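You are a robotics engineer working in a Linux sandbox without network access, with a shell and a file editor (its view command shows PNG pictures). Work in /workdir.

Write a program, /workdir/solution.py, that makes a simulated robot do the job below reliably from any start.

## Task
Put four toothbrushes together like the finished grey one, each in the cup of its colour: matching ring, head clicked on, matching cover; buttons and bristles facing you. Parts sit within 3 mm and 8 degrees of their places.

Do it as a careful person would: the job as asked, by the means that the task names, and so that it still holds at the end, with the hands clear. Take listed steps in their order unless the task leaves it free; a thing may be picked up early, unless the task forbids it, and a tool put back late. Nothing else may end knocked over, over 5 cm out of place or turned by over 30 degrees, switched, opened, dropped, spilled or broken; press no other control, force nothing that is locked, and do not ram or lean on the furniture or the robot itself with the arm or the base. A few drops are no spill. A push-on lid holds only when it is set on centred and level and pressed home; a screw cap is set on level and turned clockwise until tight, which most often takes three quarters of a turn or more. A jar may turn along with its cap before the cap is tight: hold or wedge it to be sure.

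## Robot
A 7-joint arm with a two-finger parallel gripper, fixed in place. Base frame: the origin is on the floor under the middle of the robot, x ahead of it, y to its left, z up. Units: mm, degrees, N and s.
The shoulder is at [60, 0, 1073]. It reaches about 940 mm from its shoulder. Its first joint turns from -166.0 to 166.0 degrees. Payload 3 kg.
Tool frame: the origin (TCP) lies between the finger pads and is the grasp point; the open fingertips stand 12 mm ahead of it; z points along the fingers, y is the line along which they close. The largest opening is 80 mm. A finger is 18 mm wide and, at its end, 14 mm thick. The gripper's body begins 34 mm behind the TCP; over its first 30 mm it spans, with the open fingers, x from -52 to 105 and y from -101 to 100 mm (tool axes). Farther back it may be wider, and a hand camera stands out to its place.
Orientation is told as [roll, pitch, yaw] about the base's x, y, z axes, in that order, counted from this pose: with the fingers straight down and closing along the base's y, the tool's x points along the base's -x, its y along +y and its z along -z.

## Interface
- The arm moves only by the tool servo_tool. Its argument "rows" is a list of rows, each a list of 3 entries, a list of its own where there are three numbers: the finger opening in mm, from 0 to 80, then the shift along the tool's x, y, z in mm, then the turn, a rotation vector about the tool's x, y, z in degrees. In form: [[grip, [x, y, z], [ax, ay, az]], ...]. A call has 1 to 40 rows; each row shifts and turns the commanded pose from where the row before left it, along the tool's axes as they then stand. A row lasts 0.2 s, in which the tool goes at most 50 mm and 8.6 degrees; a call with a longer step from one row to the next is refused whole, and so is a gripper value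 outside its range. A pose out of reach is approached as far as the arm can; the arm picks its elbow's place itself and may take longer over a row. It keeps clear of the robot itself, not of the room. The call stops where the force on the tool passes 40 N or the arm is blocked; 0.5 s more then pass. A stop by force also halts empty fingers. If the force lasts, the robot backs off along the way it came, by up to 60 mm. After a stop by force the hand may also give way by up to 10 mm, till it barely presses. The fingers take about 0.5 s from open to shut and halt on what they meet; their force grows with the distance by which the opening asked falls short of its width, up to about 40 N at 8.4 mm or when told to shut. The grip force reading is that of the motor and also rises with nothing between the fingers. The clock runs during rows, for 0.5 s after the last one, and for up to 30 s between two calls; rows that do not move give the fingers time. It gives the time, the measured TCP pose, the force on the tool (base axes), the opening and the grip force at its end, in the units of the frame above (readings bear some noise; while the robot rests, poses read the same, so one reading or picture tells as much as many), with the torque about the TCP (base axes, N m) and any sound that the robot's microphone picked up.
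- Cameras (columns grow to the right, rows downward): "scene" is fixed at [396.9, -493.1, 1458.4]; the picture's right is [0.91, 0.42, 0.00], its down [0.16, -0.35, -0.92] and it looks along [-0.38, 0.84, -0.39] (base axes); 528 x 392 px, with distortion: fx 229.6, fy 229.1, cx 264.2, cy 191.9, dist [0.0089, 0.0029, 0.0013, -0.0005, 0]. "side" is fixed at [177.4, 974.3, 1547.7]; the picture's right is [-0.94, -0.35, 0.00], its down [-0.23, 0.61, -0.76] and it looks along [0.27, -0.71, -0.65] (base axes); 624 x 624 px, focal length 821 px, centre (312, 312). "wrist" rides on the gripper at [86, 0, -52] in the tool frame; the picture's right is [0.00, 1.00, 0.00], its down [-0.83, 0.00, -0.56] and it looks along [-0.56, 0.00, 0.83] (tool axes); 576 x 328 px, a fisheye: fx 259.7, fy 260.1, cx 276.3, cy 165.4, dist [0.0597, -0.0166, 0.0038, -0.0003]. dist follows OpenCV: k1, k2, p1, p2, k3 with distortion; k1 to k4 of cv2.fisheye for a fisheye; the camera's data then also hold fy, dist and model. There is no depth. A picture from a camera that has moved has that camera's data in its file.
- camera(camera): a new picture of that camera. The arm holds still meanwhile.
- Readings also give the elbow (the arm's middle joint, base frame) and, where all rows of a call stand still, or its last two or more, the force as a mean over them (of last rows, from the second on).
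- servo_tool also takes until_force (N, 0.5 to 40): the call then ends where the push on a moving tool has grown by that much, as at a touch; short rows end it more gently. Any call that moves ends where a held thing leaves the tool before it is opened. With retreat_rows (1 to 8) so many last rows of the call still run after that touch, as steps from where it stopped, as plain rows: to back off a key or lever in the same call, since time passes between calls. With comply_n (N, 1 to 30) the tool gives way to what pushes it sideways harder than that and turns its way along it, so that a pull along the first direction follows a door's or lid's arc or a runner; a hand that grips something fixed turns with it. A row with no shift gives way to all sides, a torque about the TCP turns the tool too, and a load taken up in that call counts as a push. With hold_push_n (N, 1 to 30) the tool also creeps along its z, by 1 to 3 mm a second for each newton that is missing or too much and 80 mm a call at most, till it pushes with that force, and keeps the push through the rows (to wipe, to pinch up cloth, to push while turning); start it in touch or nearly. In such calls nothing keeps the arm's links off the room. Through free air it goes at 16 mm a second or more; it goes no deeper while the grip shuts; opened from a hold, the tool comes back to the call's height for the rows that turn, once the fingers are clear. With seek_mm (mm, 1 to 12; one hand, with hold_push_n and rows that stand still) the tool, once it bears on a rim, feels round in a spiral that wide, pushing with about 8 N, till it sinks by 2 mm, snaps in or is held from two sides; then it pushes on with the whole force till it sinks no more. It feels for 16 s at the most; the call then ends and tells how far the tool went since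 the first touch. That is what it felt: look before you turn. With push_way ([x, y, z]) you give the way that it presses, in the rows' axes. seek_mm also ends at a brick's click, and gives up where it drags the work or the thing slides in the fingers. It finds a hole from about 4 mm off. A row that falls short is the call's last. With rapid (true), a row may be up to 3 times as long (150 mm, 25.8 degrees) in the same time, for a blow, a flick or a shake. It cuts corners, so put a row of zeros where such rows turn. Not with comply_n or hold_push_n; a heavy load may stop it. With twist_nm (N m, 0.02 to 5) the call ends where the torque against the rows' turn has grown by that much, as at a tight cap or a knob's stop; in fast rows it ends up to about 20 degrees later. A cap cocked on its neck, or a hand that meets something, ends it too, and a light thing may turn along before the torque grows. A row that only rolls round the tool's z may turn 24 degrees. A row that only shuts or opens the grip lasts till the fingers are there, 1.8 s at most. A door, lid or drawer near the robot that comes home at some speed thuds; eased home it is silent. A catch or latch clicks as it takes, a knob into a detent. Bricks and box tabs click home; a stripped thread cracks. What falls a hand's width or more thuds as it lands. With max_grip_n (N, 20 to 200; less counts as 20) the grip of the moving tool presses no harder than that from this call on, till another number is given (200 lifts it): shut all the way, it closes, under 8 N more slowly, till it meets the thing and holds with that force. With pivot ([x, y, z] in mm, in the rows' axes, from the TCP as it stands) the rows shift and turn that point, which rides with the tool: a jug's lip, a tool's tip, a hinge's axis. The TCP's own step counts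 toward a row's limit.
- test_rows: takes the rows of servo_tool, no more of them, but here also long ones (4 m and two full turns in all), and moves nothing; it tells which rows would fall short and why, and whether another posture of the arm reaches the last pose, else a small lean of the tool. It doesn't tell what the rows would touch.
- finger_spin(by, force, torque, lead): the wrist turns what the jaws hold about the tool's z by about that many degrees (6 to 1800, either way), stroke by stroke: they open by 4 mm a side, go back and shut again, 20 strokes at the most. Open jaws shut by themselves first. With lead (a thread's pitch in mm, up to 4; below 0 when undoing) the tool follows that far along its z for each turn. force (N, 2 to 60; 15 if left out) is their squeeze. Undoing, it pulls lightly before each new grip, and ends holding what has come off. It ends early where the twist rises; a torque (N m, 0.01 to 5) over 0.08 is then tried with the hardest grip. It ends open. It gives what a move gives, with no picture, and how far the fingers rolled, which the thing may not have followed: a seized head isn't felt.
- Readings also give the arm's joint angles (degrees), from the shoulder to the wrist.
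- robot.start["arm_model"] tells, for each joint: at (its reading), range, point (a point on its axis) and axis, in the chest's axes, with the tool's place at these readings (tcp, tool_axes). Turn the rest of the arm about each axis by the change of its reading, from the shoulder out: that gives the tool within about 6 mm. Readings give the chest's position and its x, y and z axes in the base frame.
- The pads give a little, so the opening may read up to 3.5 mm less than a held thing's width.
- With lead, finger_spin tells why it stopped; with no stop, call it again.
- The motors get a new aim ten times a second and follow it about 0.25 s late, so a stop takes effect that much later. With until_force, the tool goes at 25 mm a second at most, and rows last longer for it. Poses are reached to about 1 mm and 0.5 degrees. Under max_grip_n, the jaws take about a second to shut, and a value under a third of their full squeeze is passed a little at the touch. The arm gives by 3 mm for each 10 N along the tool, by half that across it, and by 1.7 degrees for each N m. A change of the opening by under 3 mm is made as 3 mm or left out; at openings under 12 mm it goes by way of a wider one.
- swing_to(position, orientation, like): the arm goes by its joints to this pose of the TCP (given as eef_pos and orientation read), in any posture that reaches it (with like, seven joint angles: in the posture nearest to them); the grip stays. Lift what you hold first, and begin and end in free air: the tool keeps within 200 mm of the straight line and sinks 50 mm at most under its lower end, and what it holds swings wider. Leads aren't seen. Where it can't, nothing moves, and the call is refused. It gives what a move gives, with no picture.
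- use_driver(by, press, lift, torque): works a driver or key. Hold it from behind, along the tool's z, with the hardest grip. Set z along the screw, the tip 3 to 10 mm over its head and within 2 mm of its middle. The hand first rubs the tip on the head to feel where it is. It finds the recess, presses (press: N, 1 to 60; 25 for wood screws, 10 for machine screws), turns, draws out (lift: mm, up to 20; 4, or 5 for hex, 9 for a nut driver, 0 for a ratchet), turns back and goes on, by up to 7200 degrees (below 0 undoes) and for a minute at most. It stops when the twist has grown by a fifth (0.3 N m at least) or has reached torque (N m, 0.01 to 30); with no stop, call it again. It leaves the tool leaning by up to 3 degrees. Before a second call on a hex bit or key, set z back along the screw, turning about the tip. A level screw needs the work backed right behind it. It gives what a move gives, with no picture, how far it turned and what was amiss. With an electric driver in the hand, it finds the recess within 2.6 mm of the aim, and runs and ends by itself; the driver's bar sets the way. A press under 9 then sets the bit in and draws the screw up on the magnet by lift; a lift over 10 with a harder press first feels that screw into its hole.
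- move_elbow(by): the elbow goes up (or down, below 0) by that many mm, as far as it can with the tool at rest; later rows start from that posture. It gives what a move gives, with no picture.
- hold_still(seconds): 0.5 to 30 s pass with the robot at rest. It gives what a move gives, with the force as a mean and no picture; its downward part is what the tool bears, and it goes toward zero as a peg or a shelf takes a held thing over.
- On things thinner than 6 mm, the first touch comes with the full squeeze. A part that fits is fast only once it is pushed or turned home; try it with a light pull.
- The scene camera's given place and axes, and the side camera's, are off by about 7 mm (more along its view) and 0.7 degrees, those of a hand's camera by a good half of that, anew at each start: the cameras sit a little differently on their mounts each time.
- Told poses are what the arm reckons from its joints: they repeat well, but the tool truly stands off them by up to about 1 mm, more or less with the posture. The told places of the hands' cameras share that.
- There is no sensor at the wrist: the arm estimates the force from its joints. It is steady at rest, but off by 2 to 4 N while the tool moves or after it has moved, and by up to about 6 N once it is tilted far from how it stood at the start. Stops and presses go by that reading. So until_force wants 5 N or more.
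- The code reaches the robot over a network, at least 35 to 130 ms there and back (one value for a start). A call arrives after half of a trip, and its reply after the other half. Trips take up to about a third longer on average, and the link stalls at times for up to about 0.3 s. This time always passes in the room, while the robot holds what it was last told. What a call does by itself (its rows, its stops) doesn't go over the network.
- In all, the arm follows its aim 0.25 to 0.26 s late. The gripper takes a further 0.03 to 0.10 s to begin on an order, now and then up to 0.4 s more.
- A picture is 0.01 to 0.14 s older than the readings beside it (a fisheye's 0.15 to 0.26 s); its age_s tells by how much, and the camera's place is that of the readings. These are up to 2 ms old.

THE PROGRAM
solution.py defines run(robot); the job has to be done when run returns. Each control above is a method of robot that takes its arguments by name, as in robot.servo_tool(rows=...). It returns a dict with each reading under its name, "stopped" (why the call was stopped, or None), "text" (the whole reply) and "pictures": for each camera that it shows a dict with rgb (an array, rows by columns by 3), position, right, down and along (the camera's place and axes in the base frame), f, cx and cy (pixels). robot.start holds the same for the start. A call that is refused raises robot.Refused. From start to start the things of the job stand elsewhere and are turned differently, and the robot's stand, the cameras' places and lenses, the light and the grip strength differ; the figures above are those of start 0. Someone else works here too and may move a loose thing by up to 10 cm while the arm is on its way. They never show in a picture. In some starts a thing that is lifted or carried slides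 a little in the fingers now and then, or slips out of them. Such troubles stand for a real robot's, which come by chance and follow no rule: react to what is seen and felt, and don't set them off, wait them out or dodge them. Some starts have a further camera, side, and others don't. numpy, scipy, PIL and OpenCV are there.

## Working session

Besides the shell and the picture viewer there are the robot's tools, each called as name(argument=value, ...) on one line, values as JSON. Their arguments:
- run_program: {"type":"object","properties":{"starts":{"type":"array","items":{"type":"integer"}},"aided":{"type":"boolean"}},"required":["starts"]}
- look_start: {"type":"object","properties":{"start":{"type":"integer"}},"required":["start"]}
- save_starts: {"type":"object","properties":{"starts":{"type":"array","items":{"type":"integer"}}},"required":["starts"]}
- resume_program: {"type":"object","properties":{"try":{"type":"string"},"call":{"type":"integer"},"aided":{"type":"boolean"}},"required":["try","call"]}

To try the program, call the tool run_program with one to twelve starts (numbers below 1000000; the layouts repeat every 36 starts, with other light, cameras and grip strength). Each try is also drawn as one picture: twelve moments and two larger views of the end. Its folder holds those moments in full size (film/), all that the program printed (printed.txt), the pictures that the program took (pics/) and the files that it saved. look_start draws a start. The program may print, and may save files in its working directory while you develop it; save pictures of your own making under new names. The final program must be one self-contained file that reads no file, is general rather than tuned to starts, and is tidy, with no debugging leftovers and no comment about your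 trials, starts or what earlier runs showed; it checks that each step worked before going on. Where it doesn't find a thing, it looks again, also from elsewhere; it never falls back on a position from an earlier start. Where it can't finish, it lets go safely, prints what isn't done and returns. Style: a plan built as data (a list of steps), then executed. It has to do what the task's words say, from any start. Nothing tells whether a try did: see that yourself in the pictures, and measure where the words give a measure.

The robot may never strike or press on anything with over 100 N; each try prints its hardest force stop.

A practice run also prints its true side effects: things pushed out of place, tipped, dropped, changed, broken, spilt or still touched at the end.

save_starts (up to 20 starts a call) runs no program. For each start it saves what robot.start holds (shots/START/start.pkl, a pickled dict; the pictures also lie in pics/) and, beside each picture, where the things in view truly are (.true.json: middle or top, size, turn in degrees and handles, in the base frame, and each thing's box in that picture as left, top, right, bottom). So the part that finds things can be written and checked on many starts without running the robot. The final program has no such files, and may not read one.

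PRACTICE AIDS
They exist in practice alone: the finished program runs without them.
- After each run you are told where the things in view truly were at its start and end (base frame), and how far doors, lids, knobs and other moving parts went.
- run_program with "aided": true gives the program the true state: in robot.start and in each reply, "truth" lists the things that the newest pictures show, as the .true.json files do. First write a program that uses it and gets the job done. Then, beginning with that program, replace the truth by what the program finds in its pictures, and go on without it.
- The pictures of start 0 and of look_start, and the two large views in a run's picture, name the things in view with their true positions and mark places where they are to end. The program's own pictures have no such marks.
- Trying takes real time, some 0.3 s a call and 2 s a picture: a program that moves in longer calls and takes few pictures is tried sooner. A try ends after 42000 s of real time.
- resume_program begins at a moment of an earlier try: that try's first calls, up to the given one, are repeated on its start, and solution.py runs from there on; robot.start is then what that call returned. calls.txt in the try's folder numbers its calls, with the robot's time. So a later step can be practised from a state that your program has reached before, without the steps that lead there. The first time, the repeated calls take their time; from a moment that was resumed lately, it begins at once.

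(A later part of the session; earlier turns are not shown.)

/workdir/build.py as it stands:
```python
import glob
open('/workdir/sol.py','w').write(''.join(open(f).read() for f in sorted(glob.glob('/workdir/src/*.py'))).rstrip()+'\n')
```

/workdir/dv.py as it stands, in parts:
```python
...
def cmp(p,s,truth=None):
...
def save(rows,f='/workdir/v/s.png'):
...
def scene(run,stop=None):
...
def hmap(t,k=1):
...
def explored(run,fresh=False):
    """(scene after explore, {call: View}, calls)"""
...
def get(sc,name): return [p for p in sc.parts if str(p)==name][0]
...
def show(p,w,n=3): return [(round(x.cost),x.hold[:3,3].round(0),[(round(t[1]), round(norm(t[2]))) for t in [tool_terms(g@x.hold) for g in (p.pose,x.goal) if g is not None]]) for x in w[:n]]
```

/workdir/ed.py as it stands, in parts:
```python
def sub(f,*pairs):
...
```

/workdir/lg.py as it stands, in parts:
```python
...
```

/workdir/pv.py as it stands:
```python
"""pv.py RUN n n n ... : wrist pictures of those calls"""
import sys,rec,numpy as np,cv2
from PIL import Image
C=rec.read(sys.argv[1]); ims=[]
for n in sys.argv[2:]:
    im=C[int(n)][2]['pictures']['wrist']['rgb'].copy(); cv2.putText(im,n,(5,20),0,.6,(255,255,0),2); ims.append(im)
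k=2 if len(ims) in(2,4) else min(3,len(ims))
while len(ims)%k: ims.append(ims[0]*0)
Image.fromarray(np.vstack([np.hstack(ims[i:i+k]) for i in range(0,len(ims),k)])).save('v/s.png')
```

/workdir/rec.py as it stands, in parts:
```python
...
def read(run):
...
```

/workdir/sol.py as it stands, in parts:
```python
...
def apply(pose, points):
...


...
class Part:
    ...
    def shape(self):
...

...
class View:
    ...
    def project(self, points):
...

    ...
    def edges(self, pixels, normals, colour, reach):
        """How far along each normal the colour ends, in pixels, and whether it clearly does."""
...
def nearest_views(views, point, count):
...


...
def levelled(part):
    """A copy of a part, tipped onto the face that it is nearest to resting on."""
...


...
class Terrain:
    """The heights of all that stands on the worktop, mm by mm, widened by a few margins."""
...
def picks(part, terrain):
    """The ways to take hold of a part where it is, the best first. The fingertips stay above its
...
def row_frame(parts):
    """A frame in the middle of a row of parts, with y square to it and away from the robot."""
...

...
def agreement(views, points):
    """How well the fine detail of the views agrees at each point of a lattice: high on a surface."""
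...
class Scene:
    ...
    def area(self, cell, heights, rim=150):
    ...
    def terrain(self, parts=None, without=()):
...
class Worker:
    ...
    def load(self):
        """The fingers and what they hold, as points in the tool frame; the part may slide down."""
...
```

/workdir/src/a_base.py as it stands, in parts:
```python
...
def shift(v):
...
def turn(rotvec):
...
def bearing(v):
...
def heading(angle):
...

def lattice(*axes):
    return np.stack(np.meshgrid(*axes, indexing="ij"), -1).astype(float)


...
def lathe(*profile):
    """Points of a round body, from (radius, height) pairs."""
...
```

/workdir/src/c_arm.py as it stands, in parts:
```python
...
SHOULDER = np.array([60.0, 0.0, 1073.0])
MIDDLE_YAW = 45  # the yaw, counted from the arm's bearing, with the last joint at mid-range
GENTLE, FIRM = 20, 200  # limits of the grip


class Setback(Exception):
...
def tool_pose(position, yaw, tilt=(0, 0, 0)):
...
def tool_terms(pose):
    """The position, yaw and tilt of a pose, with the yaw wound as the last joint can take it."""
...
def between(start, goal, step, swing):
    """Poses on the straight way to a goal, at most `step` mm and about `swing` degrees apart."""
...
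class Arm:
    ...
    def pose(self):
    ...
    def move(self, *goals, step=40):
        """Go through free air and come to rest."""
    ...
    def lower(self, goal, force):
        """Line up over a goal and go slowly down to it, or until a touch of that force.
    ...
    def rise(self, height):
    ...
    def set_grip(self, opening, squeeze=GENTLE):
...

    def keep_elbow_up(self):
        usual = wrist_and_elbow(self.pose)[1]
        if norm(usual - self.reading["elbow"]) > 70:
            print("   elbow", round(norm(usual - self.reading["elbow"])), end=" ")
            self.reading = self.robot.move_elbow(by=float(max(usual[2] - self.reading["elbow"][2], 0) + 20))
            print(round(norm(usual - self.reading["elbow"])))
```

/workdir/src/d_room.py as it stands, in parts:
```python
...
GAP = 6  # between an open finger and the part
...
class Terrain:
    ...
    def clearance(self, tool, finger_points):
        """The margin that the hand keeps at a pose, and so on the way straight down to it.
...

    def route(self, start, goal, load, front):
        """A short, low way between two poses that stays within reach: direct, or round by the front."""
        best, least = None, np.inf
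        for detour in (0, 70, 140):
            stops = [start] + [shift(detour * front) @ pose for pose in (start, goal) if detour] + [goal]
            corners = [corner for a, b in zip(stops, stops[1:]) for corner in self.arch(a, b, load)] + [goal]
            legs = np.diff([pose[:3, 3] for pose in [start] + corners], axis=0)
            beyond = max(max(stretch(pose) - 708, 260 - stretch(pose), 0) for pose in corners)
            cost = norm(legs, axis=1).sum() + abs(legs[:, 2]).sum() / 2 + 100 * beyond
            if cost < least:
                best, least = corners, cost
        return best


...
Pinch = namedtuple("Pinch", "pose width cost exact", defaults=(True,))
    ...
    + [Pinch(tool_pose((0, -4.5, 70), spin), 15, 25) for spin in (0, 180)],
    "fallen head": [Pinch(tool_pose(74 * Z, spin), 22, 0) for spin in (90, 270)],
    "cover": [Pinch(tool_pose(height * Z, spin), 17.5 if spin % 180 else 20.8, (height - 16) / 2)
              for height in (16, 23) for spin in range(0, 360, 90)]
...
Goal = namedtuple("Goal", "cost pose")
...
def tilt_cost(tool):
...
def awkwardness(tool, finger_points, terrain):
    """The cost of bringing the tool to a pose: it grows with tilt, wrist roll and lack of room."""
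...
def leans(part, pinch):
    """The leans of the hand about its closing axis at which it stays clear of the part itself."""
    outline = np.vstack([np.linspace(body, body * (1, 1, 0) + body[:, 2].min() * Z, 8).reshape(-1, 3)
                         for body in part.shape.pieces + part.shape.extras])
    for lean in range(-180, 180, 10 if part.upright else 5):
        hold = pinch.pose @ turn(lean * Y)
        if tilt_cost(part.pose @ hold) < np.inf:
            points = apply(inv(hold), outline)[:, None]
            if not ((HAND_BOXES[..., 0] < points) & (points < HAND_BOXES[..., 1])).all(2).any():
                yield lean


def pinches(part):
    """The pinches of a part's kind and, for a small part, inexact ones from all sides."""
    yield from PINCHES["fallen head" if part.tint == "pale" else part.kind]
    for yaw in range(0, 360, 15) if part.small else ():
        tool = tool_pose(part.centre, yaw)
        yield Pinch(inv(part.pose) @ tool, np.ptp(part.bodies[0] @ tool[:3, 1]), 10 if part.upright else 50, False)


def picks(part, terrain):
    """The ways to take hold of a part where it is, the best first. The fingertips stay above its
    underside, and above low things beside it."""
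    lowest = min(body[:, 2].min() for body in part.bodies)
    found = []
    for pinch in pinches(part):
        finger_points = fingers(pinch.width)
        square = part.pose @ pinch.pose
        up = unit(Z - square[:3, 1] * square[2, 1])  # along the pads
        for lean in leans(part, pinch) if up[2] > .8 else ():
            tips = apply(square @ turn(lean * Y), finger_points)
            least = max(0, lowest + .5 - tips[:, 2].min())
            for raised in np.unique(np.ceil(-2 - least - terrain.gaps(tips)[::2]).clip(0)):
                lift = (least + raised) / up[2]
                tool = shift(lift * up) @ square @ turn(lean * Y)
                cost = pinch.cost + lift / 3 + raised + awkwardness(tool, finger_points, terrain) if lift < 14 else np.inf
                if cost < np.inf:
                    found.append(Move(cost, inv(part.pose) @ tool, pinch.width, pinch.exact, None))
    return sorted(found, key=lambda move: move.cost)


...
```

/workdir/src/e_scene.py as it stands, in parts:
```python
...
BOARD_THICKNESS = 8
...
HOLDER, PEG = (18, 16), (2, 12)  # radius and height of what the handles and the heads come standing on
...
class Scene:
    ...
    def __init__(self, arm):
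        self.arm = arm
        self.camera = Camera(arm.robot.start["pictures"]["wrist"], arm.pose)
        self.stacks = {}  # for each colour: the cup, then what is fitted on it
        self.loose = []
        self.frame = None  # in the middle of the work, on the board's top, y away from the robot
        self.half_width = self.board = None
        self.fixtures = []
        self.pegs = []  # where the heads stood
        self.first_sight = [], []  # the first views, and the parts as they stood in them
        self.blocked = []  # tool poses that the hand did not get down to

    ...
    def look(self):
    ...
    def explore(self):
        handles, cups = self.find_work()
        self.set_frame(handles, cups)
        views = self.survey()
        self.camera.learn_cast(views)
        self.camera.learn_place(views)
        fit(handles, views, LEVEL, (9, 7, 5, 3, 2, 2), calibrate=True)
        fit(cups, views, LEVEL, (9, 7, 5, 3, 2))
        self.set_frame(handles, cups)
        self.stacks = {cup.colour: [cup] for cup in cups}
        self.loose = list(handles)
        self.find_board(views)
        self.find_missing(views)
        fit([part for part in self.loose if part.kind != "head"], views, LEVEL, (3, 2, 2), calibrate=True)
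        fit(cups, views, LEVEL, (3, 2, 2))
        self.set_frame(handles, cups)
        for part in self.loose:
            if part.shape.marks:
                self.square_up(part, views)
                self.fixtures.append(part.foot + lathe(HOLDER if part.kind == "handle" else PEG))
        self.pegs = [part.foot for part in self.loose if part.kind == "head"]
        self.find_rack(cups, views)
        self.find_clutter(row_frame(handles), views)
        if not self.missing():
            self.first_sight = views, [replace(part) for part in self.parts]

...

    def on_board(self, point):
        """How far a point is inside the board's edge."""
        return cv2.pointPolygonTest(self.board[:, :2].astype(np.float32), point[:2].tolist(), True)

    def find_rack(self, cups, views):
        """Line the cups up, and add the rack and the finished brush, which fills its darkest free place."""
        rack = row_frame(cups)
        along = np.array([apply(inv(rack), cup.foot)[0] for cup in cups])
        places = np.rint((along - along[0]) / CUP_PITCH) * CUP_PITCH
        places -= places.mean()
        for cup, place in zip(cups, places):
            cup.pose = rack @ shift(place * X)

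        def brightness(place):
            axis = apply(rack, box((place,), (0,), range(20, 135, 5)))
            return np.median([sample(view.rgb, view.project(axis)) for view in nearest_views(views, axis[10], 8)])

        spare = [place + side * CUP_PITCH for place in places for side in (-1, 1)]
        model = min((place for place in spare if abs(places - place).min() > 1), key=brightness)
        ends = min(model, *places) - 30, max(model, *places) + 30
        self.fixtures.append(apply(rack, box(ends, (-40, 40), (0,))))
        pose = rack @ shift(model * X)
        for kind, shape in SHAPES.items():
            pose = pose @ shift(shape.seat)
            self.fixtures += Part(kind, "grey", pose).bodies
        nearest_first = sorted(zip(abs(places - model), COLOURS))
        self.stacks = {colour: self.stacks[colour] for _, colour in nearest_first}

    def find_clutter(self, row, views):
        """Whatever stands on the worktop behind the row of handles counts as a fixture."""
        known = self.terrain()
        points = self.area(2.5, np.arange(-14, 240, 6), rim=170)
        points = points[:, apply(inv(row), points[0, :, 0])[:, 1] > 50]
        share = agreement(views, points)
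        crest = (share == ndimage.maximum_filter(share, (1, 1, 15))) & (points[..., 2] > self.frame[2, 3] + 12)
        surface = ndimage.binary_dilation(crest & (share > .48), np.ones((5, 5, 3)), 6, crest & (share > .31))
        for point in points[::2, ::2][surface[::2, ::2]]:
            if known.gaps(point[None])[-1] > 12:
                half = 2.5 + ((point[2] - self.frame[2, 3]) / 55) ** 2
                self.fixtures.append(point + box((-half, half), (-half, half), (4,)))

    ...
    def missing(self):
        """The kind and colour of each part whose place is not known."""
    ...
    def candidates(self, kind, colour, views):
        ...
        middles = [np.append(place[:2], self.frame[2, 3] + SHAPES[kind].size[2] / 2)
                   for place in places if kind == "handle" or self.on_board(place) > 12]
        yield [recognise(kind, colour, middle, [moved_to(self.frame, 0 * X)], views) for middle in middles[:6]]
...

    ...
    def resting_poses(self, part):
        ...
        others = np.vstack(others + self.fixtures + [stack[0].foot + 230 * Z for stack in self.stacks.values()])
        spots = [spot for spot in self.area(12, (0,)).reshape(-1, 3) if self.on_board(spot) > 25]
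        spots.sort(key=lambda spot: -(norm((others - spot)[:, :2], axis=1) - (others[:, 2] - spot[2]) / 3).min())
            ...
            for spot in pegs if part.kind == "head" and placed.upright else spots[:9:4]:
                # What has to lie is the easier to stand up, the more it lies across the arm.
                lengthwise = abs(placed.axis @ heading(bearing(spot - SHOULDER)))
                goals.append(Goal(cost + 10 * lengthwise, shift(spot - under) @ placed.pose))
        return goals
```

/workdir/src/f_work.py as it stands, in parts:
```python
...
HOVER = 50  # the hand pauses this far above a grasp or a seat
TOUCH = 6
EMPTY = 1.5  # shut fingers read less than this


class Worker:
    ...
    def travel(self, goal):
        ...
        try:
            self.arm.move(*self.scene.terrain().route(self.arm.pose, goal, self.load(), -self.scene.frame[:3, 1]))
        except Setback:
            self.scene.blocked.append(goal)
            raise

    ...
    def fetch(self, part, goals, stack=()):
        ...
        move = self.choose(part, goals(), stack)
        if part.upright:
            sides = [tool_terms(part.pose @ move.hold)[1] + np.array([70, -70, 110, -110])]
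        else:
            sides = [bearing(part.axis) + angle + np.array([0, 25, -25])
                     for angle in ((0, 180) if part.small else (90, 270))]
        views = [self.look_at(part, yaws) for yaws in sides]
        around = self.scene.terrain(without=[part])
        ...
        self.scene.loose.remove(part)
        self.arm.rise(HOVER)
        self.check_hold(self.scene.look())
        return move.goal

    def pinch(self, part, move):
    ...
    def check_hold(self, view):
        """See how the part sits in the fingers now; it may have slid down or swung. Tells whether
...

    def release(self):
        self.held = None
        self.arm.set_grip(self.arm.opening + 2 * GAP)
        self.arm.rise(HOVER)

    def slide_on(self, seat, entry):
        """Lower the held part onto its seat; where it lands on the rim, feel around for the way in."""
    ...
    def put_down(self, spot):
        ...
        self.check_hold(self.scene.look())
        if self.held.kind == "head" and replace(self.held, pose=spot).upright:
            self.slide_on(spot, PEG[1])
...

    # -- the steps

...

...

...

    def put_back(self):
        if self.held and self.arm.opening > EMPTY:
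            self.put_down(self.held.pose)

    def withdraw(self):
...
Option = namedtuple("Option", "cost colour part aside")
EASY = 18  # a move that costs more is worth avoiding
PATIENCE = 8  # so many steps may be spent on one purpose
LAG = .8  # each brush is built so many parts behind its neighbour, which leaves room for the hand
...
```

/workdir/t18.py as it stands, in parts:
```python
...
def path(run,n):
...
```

```bash
cd /workdir && python tl.py runs/023_start47 431 442 | cut -c1-130; python tl.py runs/023_start49 289 301 | cut -c1-130;  python tl.py runs/023_start47 172 182 | cut -c1-130; python pv.py runs/023_start47 436 438 442 449
```

```text
431 servo 9 6 t 834.3 [413.4, 361.5, 881.2] [0.0, -0.1, 120.2] F [-1.3, 0.1, 1.0] w 28.9 0.1  
432 servo 4  t 836.0 [413.4, 361.5, 881.2] [0.0, -0.1, 120.2] F [-1.2, -0.1, 0.9] w 17.3 19.7  
433 servo 8  t 838.2 [414.0, 361.8, 930.9] [0.0, -0.1, 120.2] F [-0.5, -0.5, -1.2] w 17.3 20.1  
434 camera 
435 servo 9  t 840.8 [354.9, 438.6, 931.6] [0.4, -0.2, 149.8] F [-0.7, -2.1, 0.8] w 17.3 20.5  
436 camera 
      436 bristle cover [354. 439. 929.] {'yaw': -120.0, 'tilt': 90}
437 servo 18 6 t 844.8 [355.0, 438.3, 881.2] [-0.1, 0.1, 150.2] F [-0.3, 0.6, 1.7] w 17.3 20.1 stopped in row 17: the force on the
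438 servo 4  t 846.6 [355.0, 438.3, 881.2] [-0.1, 0.1, 150.2] F [-0.3, 1.0, 0.2] w 29.4 0.1  
439 servo 8  t 848.7 [355.0, 437.9, 930.7] [-0.1, 0.1, 150.2] F [-0.7, 0.4, 1.0] w 29.4 0.0  
440 test_rows 
441 servo 31  t 857.6 [353.0, 439.7, 928.4] [-0.2, -0.3, -30.0] F [-0.3, -0.1, -0.4] w 29.4 0.1  
442 camera 
      442 bristle cover [357. 444. 926.] {'yaw': 60.0, 'tilt': 90}
289 servo 9 6 t 579.5 [343.8, 438.5, 904.7] [0.1, -0.1, 30.3] F [0.3, -0.7, 0.8] w 29.6 0.1  
290 servo 9 6 t 582.0 [343.8, 438.2, 881.0] [0.3, 0.2, 30.7] F [0.0, 1.6, 1.5] w 29.6 0.1  
291 servo 4  t 583.8 [343.7, 438.2, 881.1] [0.3, 0.2, 30.7] F [-0.1, 1.6, 1.6] w 17.6 18.5  
292 servo 8  t 586.0 [343.9, 438.2, 930.7] [0.3, 0.2, 30.7] F [0.6, 0.5, -0.2] w 17.6 18.9  
293 camera 
      293 bristle cover [343. 438. 928.] {'yaw': -59.0, 'tilt': 90}
294 servo 20  t 590.9 [435.5, 394.5, 931.1] [0.0, 0.2, 149.6] F [-1.1, -0.3, -0.4] w 17.5 18.4  
295 camera 
      295 bristle cover [437. 394. 929.] {'yaw': 60.0, 'tilt': 90}
296 servo 18 6 t 595.1 [436.0, 393.8, 881.1] [0.0, 0.1, 150.1] F [-1.1, -0.7, -0.4] w 17.5 18.6 stopped in row 17: the force on th
297 servo 4  t 596.8 [436.1, 393.7, 881.1] [0.0, 0.2, 150.1] F [-0.9, -0.7, -0.3] w 29.5 0.0  
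298 servo 8  t 599.0 [435.6, 393.7, 930.5] [0.0, 0.2, 150.1] F [-0.9, -0.3, -2.2] w 29.5 0.1  
299 test_rows 
300 servo 6  t 602.4 [437.2, 393.9, 927.8] [0.3, -0.2, 150.1] F [0.0, 0.1, -0.2] w 29.5 0.0  
301 camera 
      301 bristle cover [441. 398. 925.] {'yaw': 60.0, 'tilt': 90}
172 servo 9 6 t 342.4 [430.4, 317.2, 899.9] [-0.1, 10.0, 120.5] F [1.1, 0.8, 2.5] w 30.0 0.1  
173 servo 9 6 t 344.8 [431.2, 317.7, 874.3] [-0.1, 10.0, 120.5] F [-1.1, 0.2, 1.9] w 30.0 0.0  
174 servo 4  t 346.5 [431.2, 317.7, 874.3] [-0.1, 10.0, 120.5] F [-1.0, 0.3, 1.9] w 17.6 19.8  
175 servo 8  t 348.7 [430.9, 318.1, 924.1] [-0.1, 10.0, 120.5] F [0.2, 0.1, 0.7] w 17.6 19.8  
176 camera 
      176 bristle cover [431. 319. 920.] {'yaw': -149.0, 'tilt': 90}
177 servo 7  t 350.8 [413.6, 361.8, 932.5] [0.3, 9.8, 120.0] F [0.7, -0.6, 0.6] w 17.6 19.8  
178 camera 
      178 bristle cover [413. 363. 929.] {'yaw': -150.0, 'tilt': 90}
179 servo 18 6 t 354.8 [414.0, 362.0, 881.8] [-0.1, 10.1, 120.0] F [0.4, -0.5, 2.4] w 17.6 19.7 stopped in row 17: the force on th
180 servo 4  t 356.3 [414.0, 362.0, 881.8] [-0.1, 10.1, 120.0] F [0.5, -0.9, 1.6] w 29.7 0.0  
181 servo 8  t 358.5 [413.8, 361.2, 931.8] [-0.1, 10.1, 120.0] F [0.9, -0.2, 0.3] w 29.7 0.0  
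182 test_rows Traceback (most recent call last):
  File "/workdir/pv.py", line 6, in <module>
    im=C[int(n)][2]['pictures']['wrist']['rgb'].copy(); cv2.putText(im,n,(5,20),0,.6,(255,255,0),2); ims.append(im)
       ~~~~~~~~~~~~~~~~~~~~~~~~^^^^^^^^^
KeyError: 'wrist'
```

View /workdir/v/s.png

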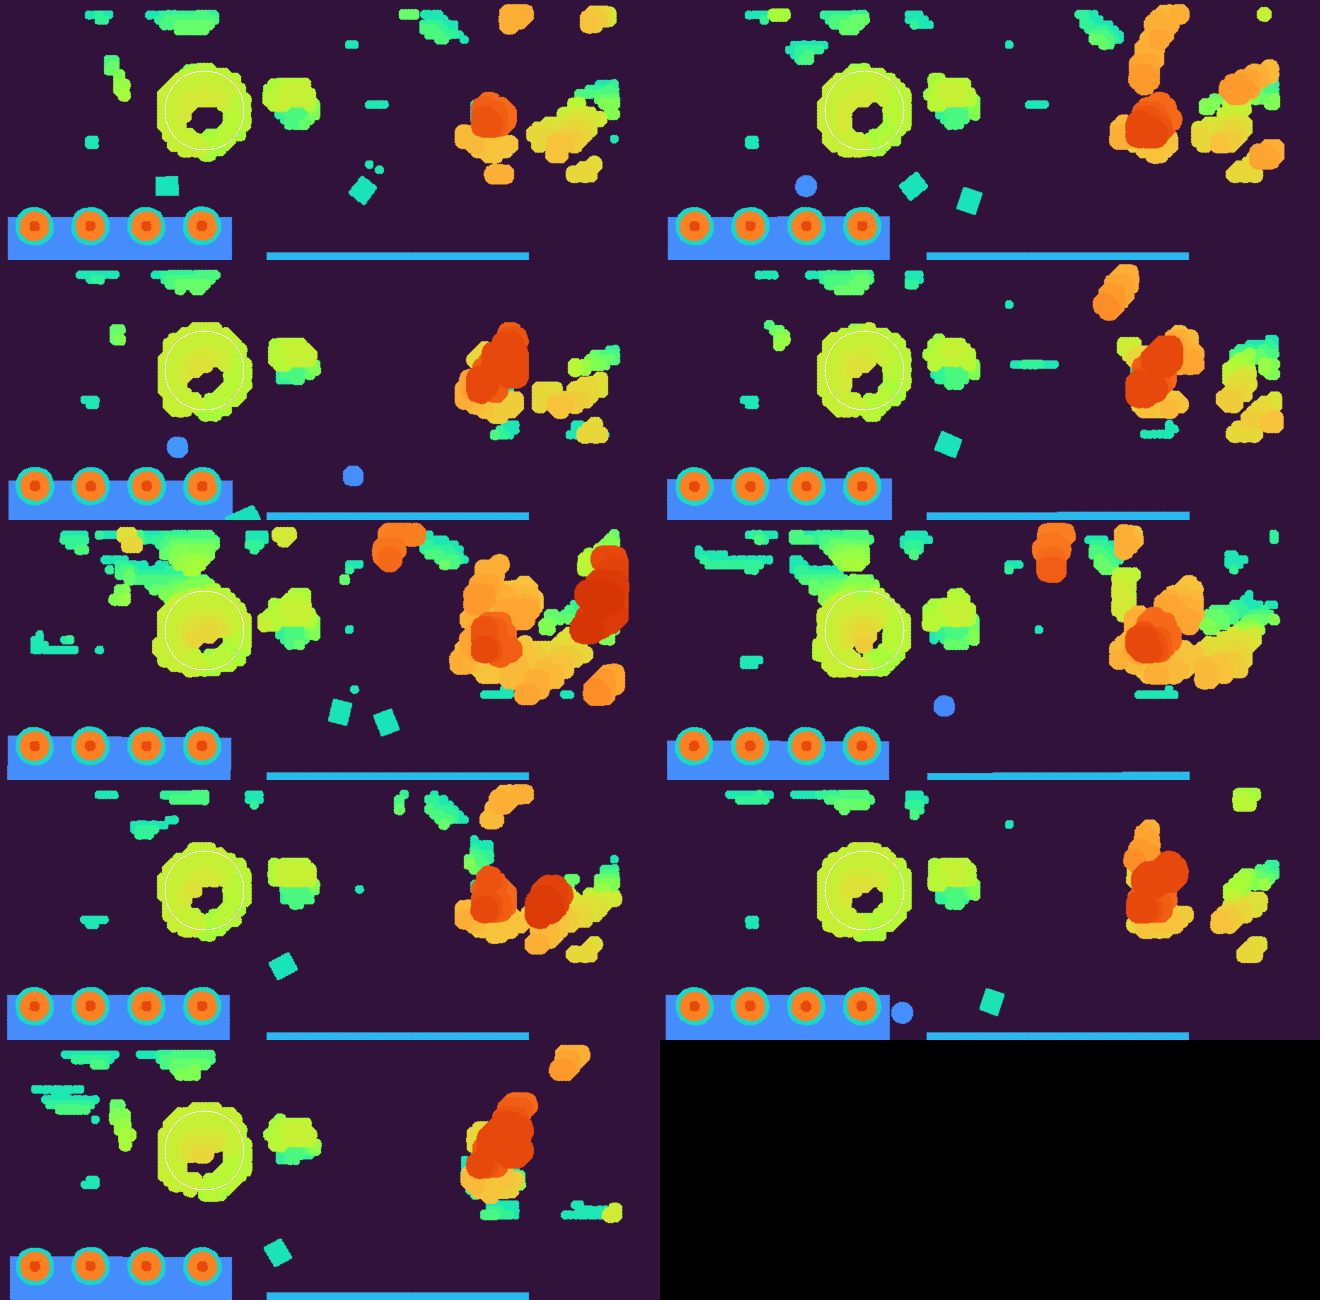

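```bash
cd /workdir && cat > t31.py <<'E'
from dv import *
A=rec.read('runs/023_start47'); B=rec.read('runs/023_start49')
f=lambda C,n: cv2.resize(C[n][2]['pictures']['wrist']['rgb'][200:328,190:370],None,fx=2.4,fy=2.4,interpolation=cv2.INTER_CUBIC)
save([[f(A,n) for n in (436,442,449)],[f(B,n) for n in (295,301,308)]])
E
python t31.py
```

```text
(no output)
```

View /workdir/v/s.png

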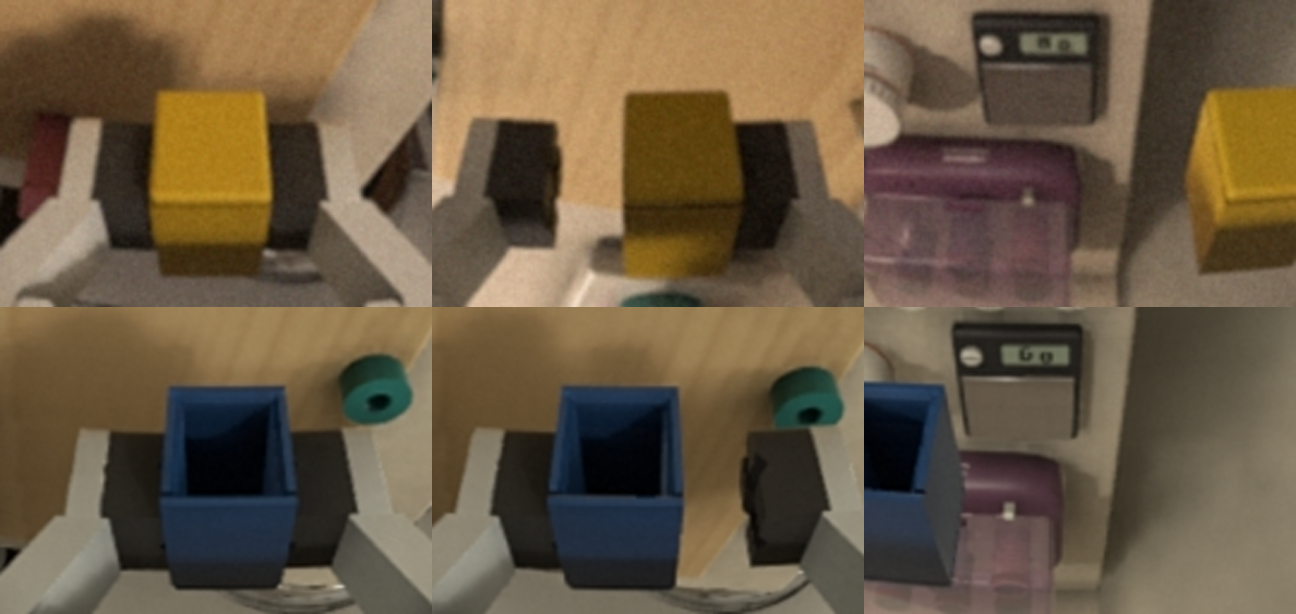

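```bash
cd /workdir
cat > t31.py <<'E'
from dv import *
sc,V,C=explored('runs/023_start14'); p=get(sc,'blue cover'); print(cmp(p,14))
for name,t in (('all',sc.terrain(without=[p])),('none',Terrain(sc.frame[:3,3]-8*Z,[],[])),('rack',Terrain(sc.frame[:3,3]-8*Z,sc.fixtures[:16],[]))):
    print(name,show(p,picks(p,t),6))
im=hmap(sc.terrain())[:400,300:]
s2,V2,C2=explored('runs/023_start15'); c=np.array([594,430,879.])
v=nearest_views([v for n,v in V2.items() if 241<n<275],c,2)
def crop(v,c,size=130,k=3):
    o=v.project(c)-size/2; return cv2.warpAffine(v.rgb,np.array([[k,0,-o[0]*k],[0,k,-o[1]*k]],float),(400,400),flags=cv2.INTER_CUBIC)
s3,V3,C3=explored('runs/023_start47')
save([[im]+[crop(x,p.centre,200,2) for x in nearest_views(sc.first_sight[0],p.centre,2)],[crop(x,c) for x in v]+[crop(V3[393],np.array([413,363,878.]))]])
E
python t31.py; python lg.py runs/023_start15 | sed -n '15,40p' | cut -c1-100; python tl.py runs/023_start47 383 393 | cut -c1-90
```

```text
[ 0.3  0.3 -0.7] tilt 0/0 yaw -14/165
all []
none [(5, array([-0.,  0., 16.]), [(76, 20)]), (5, array([-0.,  0., 16.]), [(-14, 20)]), (6, array([-0.,  0., 16.]), [(166, 20)]), (8, array([ 0.,  0., 23.]), [(76, 20)]), (8, array([ 0.,  0., 16.]), [(166, 30)]), (8, array([ 0.,  0., 23.]), [(-14, 20)])]
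rack [(6, array([-0.,  0., 16.]), [(166, 20)]), (8, array([ 0.,  0., 16.]), [(166, 30)]), (9, array([ 0.,  0., 23.]), [(166, 20)]), (9, array([ 0.,  0., 23.]), [(-14, 20)]), (10, array([-0.,  0., 16.]), [(-14, 20)]), (11, array([ 0.,  0., 23.]), [(166, 30)])]
square yellow 227 | track .97 [.7 -.6 0] | spin -.1
white head yellow 229 | grasp 6 68 [(46, 0), (45, 0)] | w 12.0 !!241 the arm fell short (stopped in 
yhe:21 bco:7 tri:8 phe:6 yco:10 pco:6 the:0 
square yellow 271 | track .99 [0 .1 0] | spin -.9
white head yellow 273 | grasp 21 68 [(46, 30), (45, 30)] | w 12.0 | track .0 | short 6.1 | short 6.0
blue cover blue 293 | grasp 7 16 [(162, 0), (-45, 0)] | w 20.6 | short .9 | seen .87 [.1 -.2 -.3] [0
teal ring teal 310 | grasp 8 14 [(60, 0), (90, 0)] | w 18.2 | track .72 [-1.1 0 0] | short .7 | seen
square pink 327 | track .94 [.1 -.1 0] | spin .4
white head pink 329 | grasp 6 68 [(46, 0), (45, 0)] | w 12.0 !!339 the arm fell short (stopped in ro
phe:6 yco:10 pco:6 the:0 
square pink 369 | track .96 [.2 -.2 0] | spin .4
white head pink 371 | grasp 6 68 [(46, 0), (45, 0)] | w 12.2 | track .63 | short 6.4 | short 6.2 | p
yellow cover yellow 391 | grasp 10 16 [(82, 10), (-45, 10)] | w 20.6 !!400 the arm fell short (stopp
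put_back 400 !!402 it slipped out of the fingers
yco:23@0 pco:6 the:0 
set_aside yellow cover 432 | grasp 70 16 [(38, 5), (150, 5)] | w 20.2 | grasp 28 16 [(150, 45), (0, 
yellow cover yellow 472 | grasp 7 16 [(1, 0), (135, 0)] | w 20.6 | short .6 | seen .93 [-.1 -.4 .5] 
pink cover pink 489 | grasp 6 16 [(131, 0), (135, 0)] | w 20.6 | short 1.2 | seen .85 [-.1 -.7 1.1]
the:0 
the:0 
the:0 
the:0 
the:0 
the:0 
the:0 
Not done: the teal brush lacks its head, cover.
383 camera 
384 test_rows 
385 servo 37  t 748.9 [414.0, 363.1, 928.1] [0.0, -0.2, -35.3] F [-0.1, -0.1, 0.9] w 28.9 
386 camera 
387 servo 31  t 755.9 [414.1, 363.4, 928.1] [0.1, -0.1, 119.8] F [0.1, -1.5, 0.5] w 28.9 0
388 camera 
389 servo 6  t 757.8 [414.9, 361.8, 930.5] [0.1, -0.1, 119.8] F [-0.9, -1.2, 0.3] w 28.9 0
390 camera 
391 test_rows 
392 servo 23  t 764.3 [412.6, 362.6, 930.1] [0.1, -0.2, 29.5] F [-1.2, -0.7, 0.5] w 32.9 0
393 camera 
```

View /workdir/v/s.png

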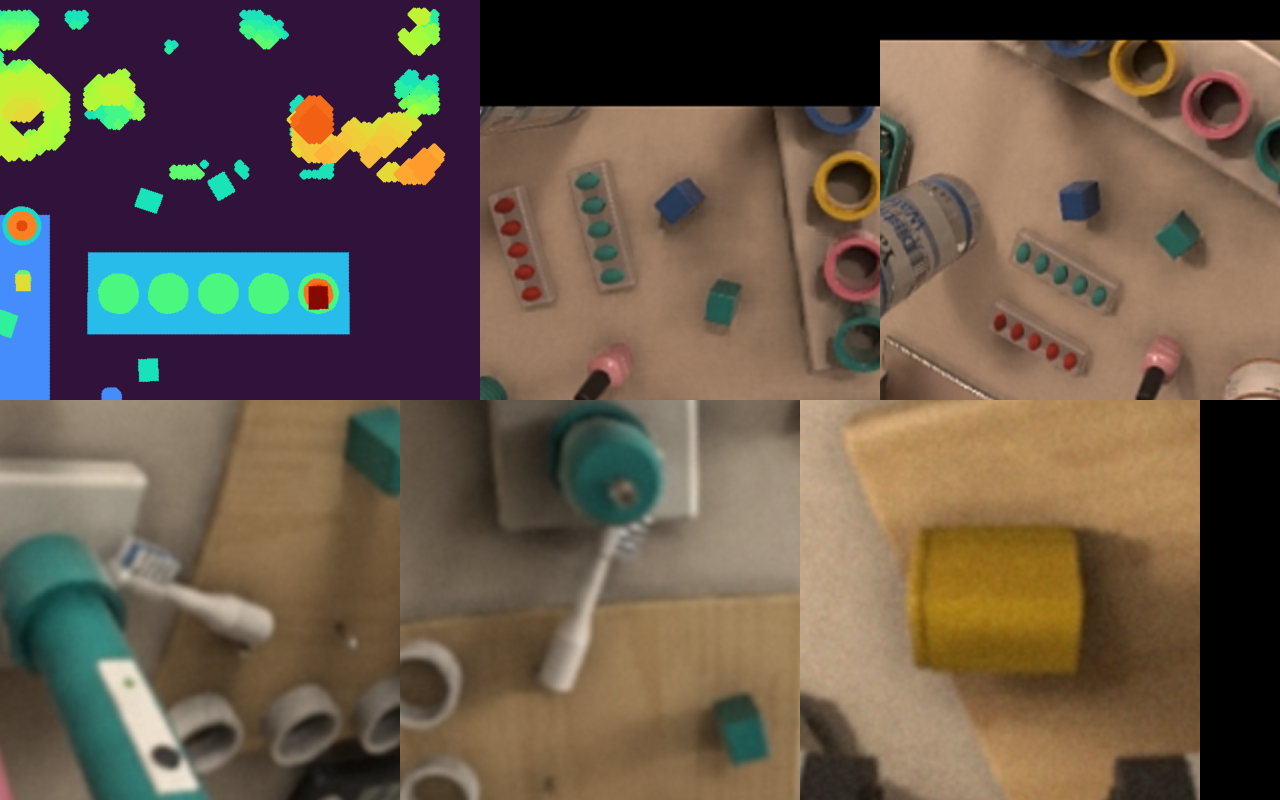

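```bash
cd /workdir && cat > t34.py <<'E'
from dv import *
import os
for r in sys.argv[1:]:
    sc,V,C=explored(r); views=sc.first_sight[0]; row=row_frame([p for p in sc.loose if p.kind=='handle'])
    points = sc.area(2.5, np.arange(-14, 240, 6), rim=170)
    points = points[:, apply(inv(row), points[0, :, 0])[:, 1] > 50]
    if not os.path.exists(r+'/ag.npy'): np.save(r+'/ag.npy',agreement(views, points))
    share=np.load(r+'/ag.npy')
    if share.shape!=points.shape[:3]: share=agreement(views,points)
    crest=(points[..., 2] > sc.frame[2, 3] + 12)&(share == ndimage.maximum_filter(share, (1, 1, 15)))
    grown=ndimage.binary_dilation(crest&(share>.48),np.ones((5,5,3)),6,crest&(share>.31))
    lab,n=ndimage.label(grown,np.ones((3,3,3))); out=[]
    for k in range(1,n+1):
        P=apply(inv(row),points[lab==k])+(84,0,8)
        if P[:,1].min()<85 and P[:,0].mean()<420: out.append('(%d,%d,%d) n%d %.2f'%(*P.mean(0),len(P),share[lab==k].max()))
    print(r[5:],*out)
E
python t34.py runs/023*[0-4] > o1.txt & sleep 2; python t34.py runs/023*[5-9] runs/022* runs/020_start{19,34} > o2.txt; wait; cat o1.txt o2.txt
```

```text
023_start10 (58,86,24) n26 0.66 (168,117,68) n690 0.76
023_start12 (55,84,24) n22 0.67 (169,118,69) n682 0.78
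023_start14 (54,85,24) n20 0.55 (165,121,65) n979 0.80 (332,53,42) n36 0.61 (369,56,26) n101 0.79
023_start4 (53,76,24) n21 0.67 (164,114,69) n588 0.75
023_start41 (53,72,24) n7 0.55 (55,84,24) n3 0.49 (166,104,70) n678 0.77 (167,52,54) n1 0.33 (255,105,51) n253 0.84
023_start42 (143,133,57) n1240 0.76 (51,87,24) n14 0.52 (68,85,24) n10 0.43
023_start43 (187,103,69) n833 0.80 (253,90,24) n6 0.47 (280,92,35) n131 0.82
023_start15 (168,107,69) n786 0.76 (168,59,60) n11 0.38
023_start16 (57,83,24) n10 0.65 (168,117,70) n755 0.80
023_start17 (57,84,24) n11 0.68 (170,119,70) n707 0.76
023_start47 (60,84,24) n31 0.67 (58,67,24) n11 0.51 (168,115,70) n711 0.76
023_start49 (70,82,24) n24 0.44 (181,104,69) n712 0.78
022_start0 (56,83,24) n17 0.58 (168,115,68) n672 0.77
022_start1 (55,84,24) n23 0.66 (169,117,70) n726 0.79
022_start26 (57,83,24) n9 0.58 (169,117,68) n700 0.76 (333,56,24) n54 0.68
020_start19 (154,130,60) n1192 0.79 (306,54,24) n53 0.74
020_start34 (56,84,24) n22 0.57 (159,127,61) n1063 0.78
```

```bash
cd /workdir && cat > e1.py <<'E'
from ed import sub
sub('a_base.py',
'''def lattice(''','''def depth_inside(points, point):
    """How far a point is inside the hull of the points, seen from above."""
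    return cv2.pointPolygonTest(cv2.convexHull(points[:, :2].astype(np.float32)), point[:2].tolist(), True)


def lattice(''')
sub('e_scene.py',
'''        """Whatever stands on the worktop behind the row of handles counts as a fixture."""
        known = self.terrain()
''','''        """Whatever stands behind the row of handles counts as a fixture, but for the parts and
        the echoes of their edges."""
        halos = [part.centre + lathe((45, 28)) for part in self.loose]
        known = Terrain(self.frame[:3, 3] - BOARD_THICKNESS * Z, self.fixtures + halos, [])
''',
('''    def on_board(self, point):''','''    def find_rack'''),'',
'''self.on_board(place) > 12''','''depth_inside(self.board, place) > 12''',
'''self.on_board(spot) > 25''','''depth_inside(self.board, spot) > 30''',
'''        self.half_width = self.board = None
''','''        self.half_width = self.board = None
        self.worktop = None  # points under which there is known to be worktop
''',
'''        if not self.missing():
''','''        self.worktop = np.vstack([self.board, *self.fixtures, *(part.foot for part in self.parts)])
        if not self.missing():
''',
('''                # What has to lie''','''        return goals'''),
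'''                # What has to lie is easiest to stand up with its top to the left of the arm.
                astray = 1 - placed.axis @ heading(bearing(spot - SHOULDER) + 85)
                goals.append(Goal(cost + 15 * astray * placed.fallen, shift(spot - under) @ placed.pose))
''')
sub('d_room.py',
'''    def route(self, start, goal, load, front):
        """A short, low way between two poses that stays within reach: direct, or round by the front."""''',
'''    def route(self, start, goal, load, front, worktop):
        """A short, low way between two poses that stays within reach and, if it can, over the
        worktop: direct, or round by the front."""''',
'''            cost = norm(legs, axis=1).sum() + abs(legs[:, 2]).sum() / 2 + 100 * beyond
''','''            overhang = sum(max(20 - depth_inside(worktop, pose[:3, 3]), 0) for pose in stops[1:-1])
            cost = norm(legs, axis=1).sum() + abs(legs[:, 2]).sum() / 2 + 100 * beyond + 5 * overhang
''',
'''    "fallen head": [Pinch(tool_pose(74 * Z, spin), 22, 0) for spin in (90, 270)],
''','''    "fallen head": [Pinch(tool_pose(height * Z, spin), width, cost) for spin in (90, 270)
                    for height, width, cost in ((74, 22, 0), (14, 14, 0))],
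    "fallen handle": [Pinch(tool_pose(height * Z, spin), 27, 0) for spin in (90, 270) for height in (20, 65, 106)],
''',
'''PINCHES["fallen head" if part.tint == "pale" else part.kind]''','''PINCHES[f"fallen {part.kind}" if part.fallen and not part.small else part.kind]''',
'''    """The leans of the hand about its closing axis at which it stays clear of the part itself."""''',
'''    """The leans of the hand about its closing axis at which it stays clear of the part itself.
    A cover is not taken squarely across the pads, since it can wedge on one that way."""''',
'''        if tilt_cost(part.pose @ hold) < np.inf:
''','''        if tilt_cost(part.pose @ hold) < np.inf and not (part.kind == "cover" and 80 < abs(lean) < 100):
''',
'''                cost = pinch.cost + lift / 3 + raised + awkwardness(tool, finger_points, terrain) if lift < 14 else np.inf
                if cost < np.inf:
''','''                if lift < 14 and (cost := awkwardness(tool, finger_points, terrain)) < np.inf:
                    cost += pinch.cost + lift / 3 + raised + 3 * (lean != 0)
''')
sub('f_work.py',
'''        try:
            self.arm.move(*self.scene.terrain().route(self.arm.pose, goal, self.load(), -self.scene.frame[:3, 1]))
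''','''        front = -self.scene.frame[:3, 1]
        try:
            self.arm.move(*self.scene.terrain().route(self.arm.pose, goal, self.load(), front, self.scene.worktop))
''',
'''        if part.upright:
            sides = [tool_terms(part.pose @ move.hold)[1] + np.array([70, -70, 110, -110])]
        else:
            sides = [bearing(part.axis) + angle + np.array([0, 25, -25])
                     for angle in ((0, 180) if part.small else (90, 270))]
''','''        across, fan = np.array([70, -70, 110, -110]), np.array([0, 25, -25])
        if part.upright:
            sides = [tool_terms(part.pose @ move.hold)[1] + across]
        else:
            sides = [bearing(part.axis) + turns for turns in (fan, across, fan + 180)]
''',
'''        self.arm.rise(HOVER)
        self.check_hold(self.scene.look())
        return move.goal
''','''        self.lift()
        self.check_hold(self.scene.look())
        return move.goal

    def lift(self):
        """Lift the held part and, near the worktop's edge, draw it in as far as there is room."""
        terrain, load, clear = self.scene.terrain(), self.load(), shift(20 * Z) @ self.arm.pose
        ends = [shift(length * heading(angle)) @ clear for length in (0, 15, 30, 45) for angle in range(0, 360, 30)]
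        ends.sort(key=lambda end: -min(depth_inside(self.scene.worktop, end[:3, 3]), 40))
        roomy = (end for end in ends if all(terrain.clearance(pose, load) > 4 for pose in between(clear, end, 5, 5)))
        end = next(roomy, clear) if self.held.small else clear
        self.arm.move(clear, end, shift((HOVER - 20) * Z) @ end, step=12)
''',
('''        if self.held.kind == "head" and replace(self.held, pose=spot).upright:''','''    # -- the steps'''),
'''        part = self.held
        if part.kind == "head" and replace(part, pose=spot).upright:
            self.slide_on(spot, PEG[1])
        for twist in (0, 15, -15):  # to wipe off what clings to a pad
            if self.arm.lower(shift(-8 * Z) @ spot @ self.hold, TOUCH) > 11:
                self.arm.lower(shift(-8 * Z) @ spot @ self.hold, TOUCH)
            self.release(twist)
            if not self.arm.feels_something():
                break
        self.arm.set_grip(80)
        part.pose = levelled(replace(part, pose=spot)).pose
        self.scene.loose.append(part)

''',
'''    def release(self):
        self.held = None
        self.arm.set_grip(self.arm.opening + 2 * GAP)
''','''    def release(self, twist=0):
        self.held = None
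        self.arm.set_grip(self.arm.opening + 2 * GAP)
        if twist:
            self.arm.move(shift(1.5 * Z) @ self.arm.pose @ turn(twist * Y))
''',
'''    def put_back(self):
        if self.held and self.arm.opening > EMPTY:
            self.put_down(self.held.pose)
''','''    def put_back(self):
        if self.held and self.arm.feels_something():
            self.put_down(self.held.pose)
''',
'''EMPTY = 1.5  # shut fingers read less than this
''','',
'PATIENCE = 8 ','PATIENCE = 12 ',
'EASY = 18 ','EASY = 20 ')
sub('c_arm.py',
'''GENTLE, FIRM = 20, 200  # limits of the grip
''','''GENTLE, FIRM = 20, 200  # limits of the grip
EMPTY = 1.5  # shut fingers read less than this
''',
'''    def keep_elbow_up''','''    def feels_something(self):
        """Shut the fingers; tells whether there is anything between them."""
        self.set_grip(0, self.squeeze)
        return self.opening > EMPTY

    def keep_elbow_up''')
E
python e1.py; grep -n "on_board" src/*; python t24.py runs/023_start14 > o1.txt & sleep 2;  python t24.py runs/023_start47; wait; cat o1.txt
```

```text
bha:43 yha:26 bri:25 pha:26 yri:9 bhe:8 tha:26 pri:39@7 yhe:6 bco:34@3 tri:23 phe:6 yco:33@6 the:6 pco:6 tco:26@15 
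55
   blue cover 0 1 [(16, array([-0.,  0., 14.]), [(60, 0), (45, 0)], 1.0)]
   yellow cover 90 2 [(53, array([ 0., 10., 16.]), [(120, 20), (180, 57)], 0.97)]
   pink ring 42 1 [(25, array([ 4.,  7., 14.]), [(48, 4), (119, 6)], 0.82)]
   teal cover 16 3 [(10, array([ 0., -0., 16.]), [(93, 12), (90, 10)], 1.0)]
bha:43 yha:27 bri:18 pha:27 yri:9 bhe:8 tha:27 pri:9 yhe:6 bco:41@0 tri:19 phe:6 yco:11 the:6 pco:6 tco:32@1 
21
   blue cover 0 1 [(27, array([ 0., -0., 16.]), [(210, 20), (164, 20)], 1.0)]
   teal cover 0 1 [(18, array([ 0.,  0., 23.]), [(24, 10), (60, 10)], 1.0)]
```

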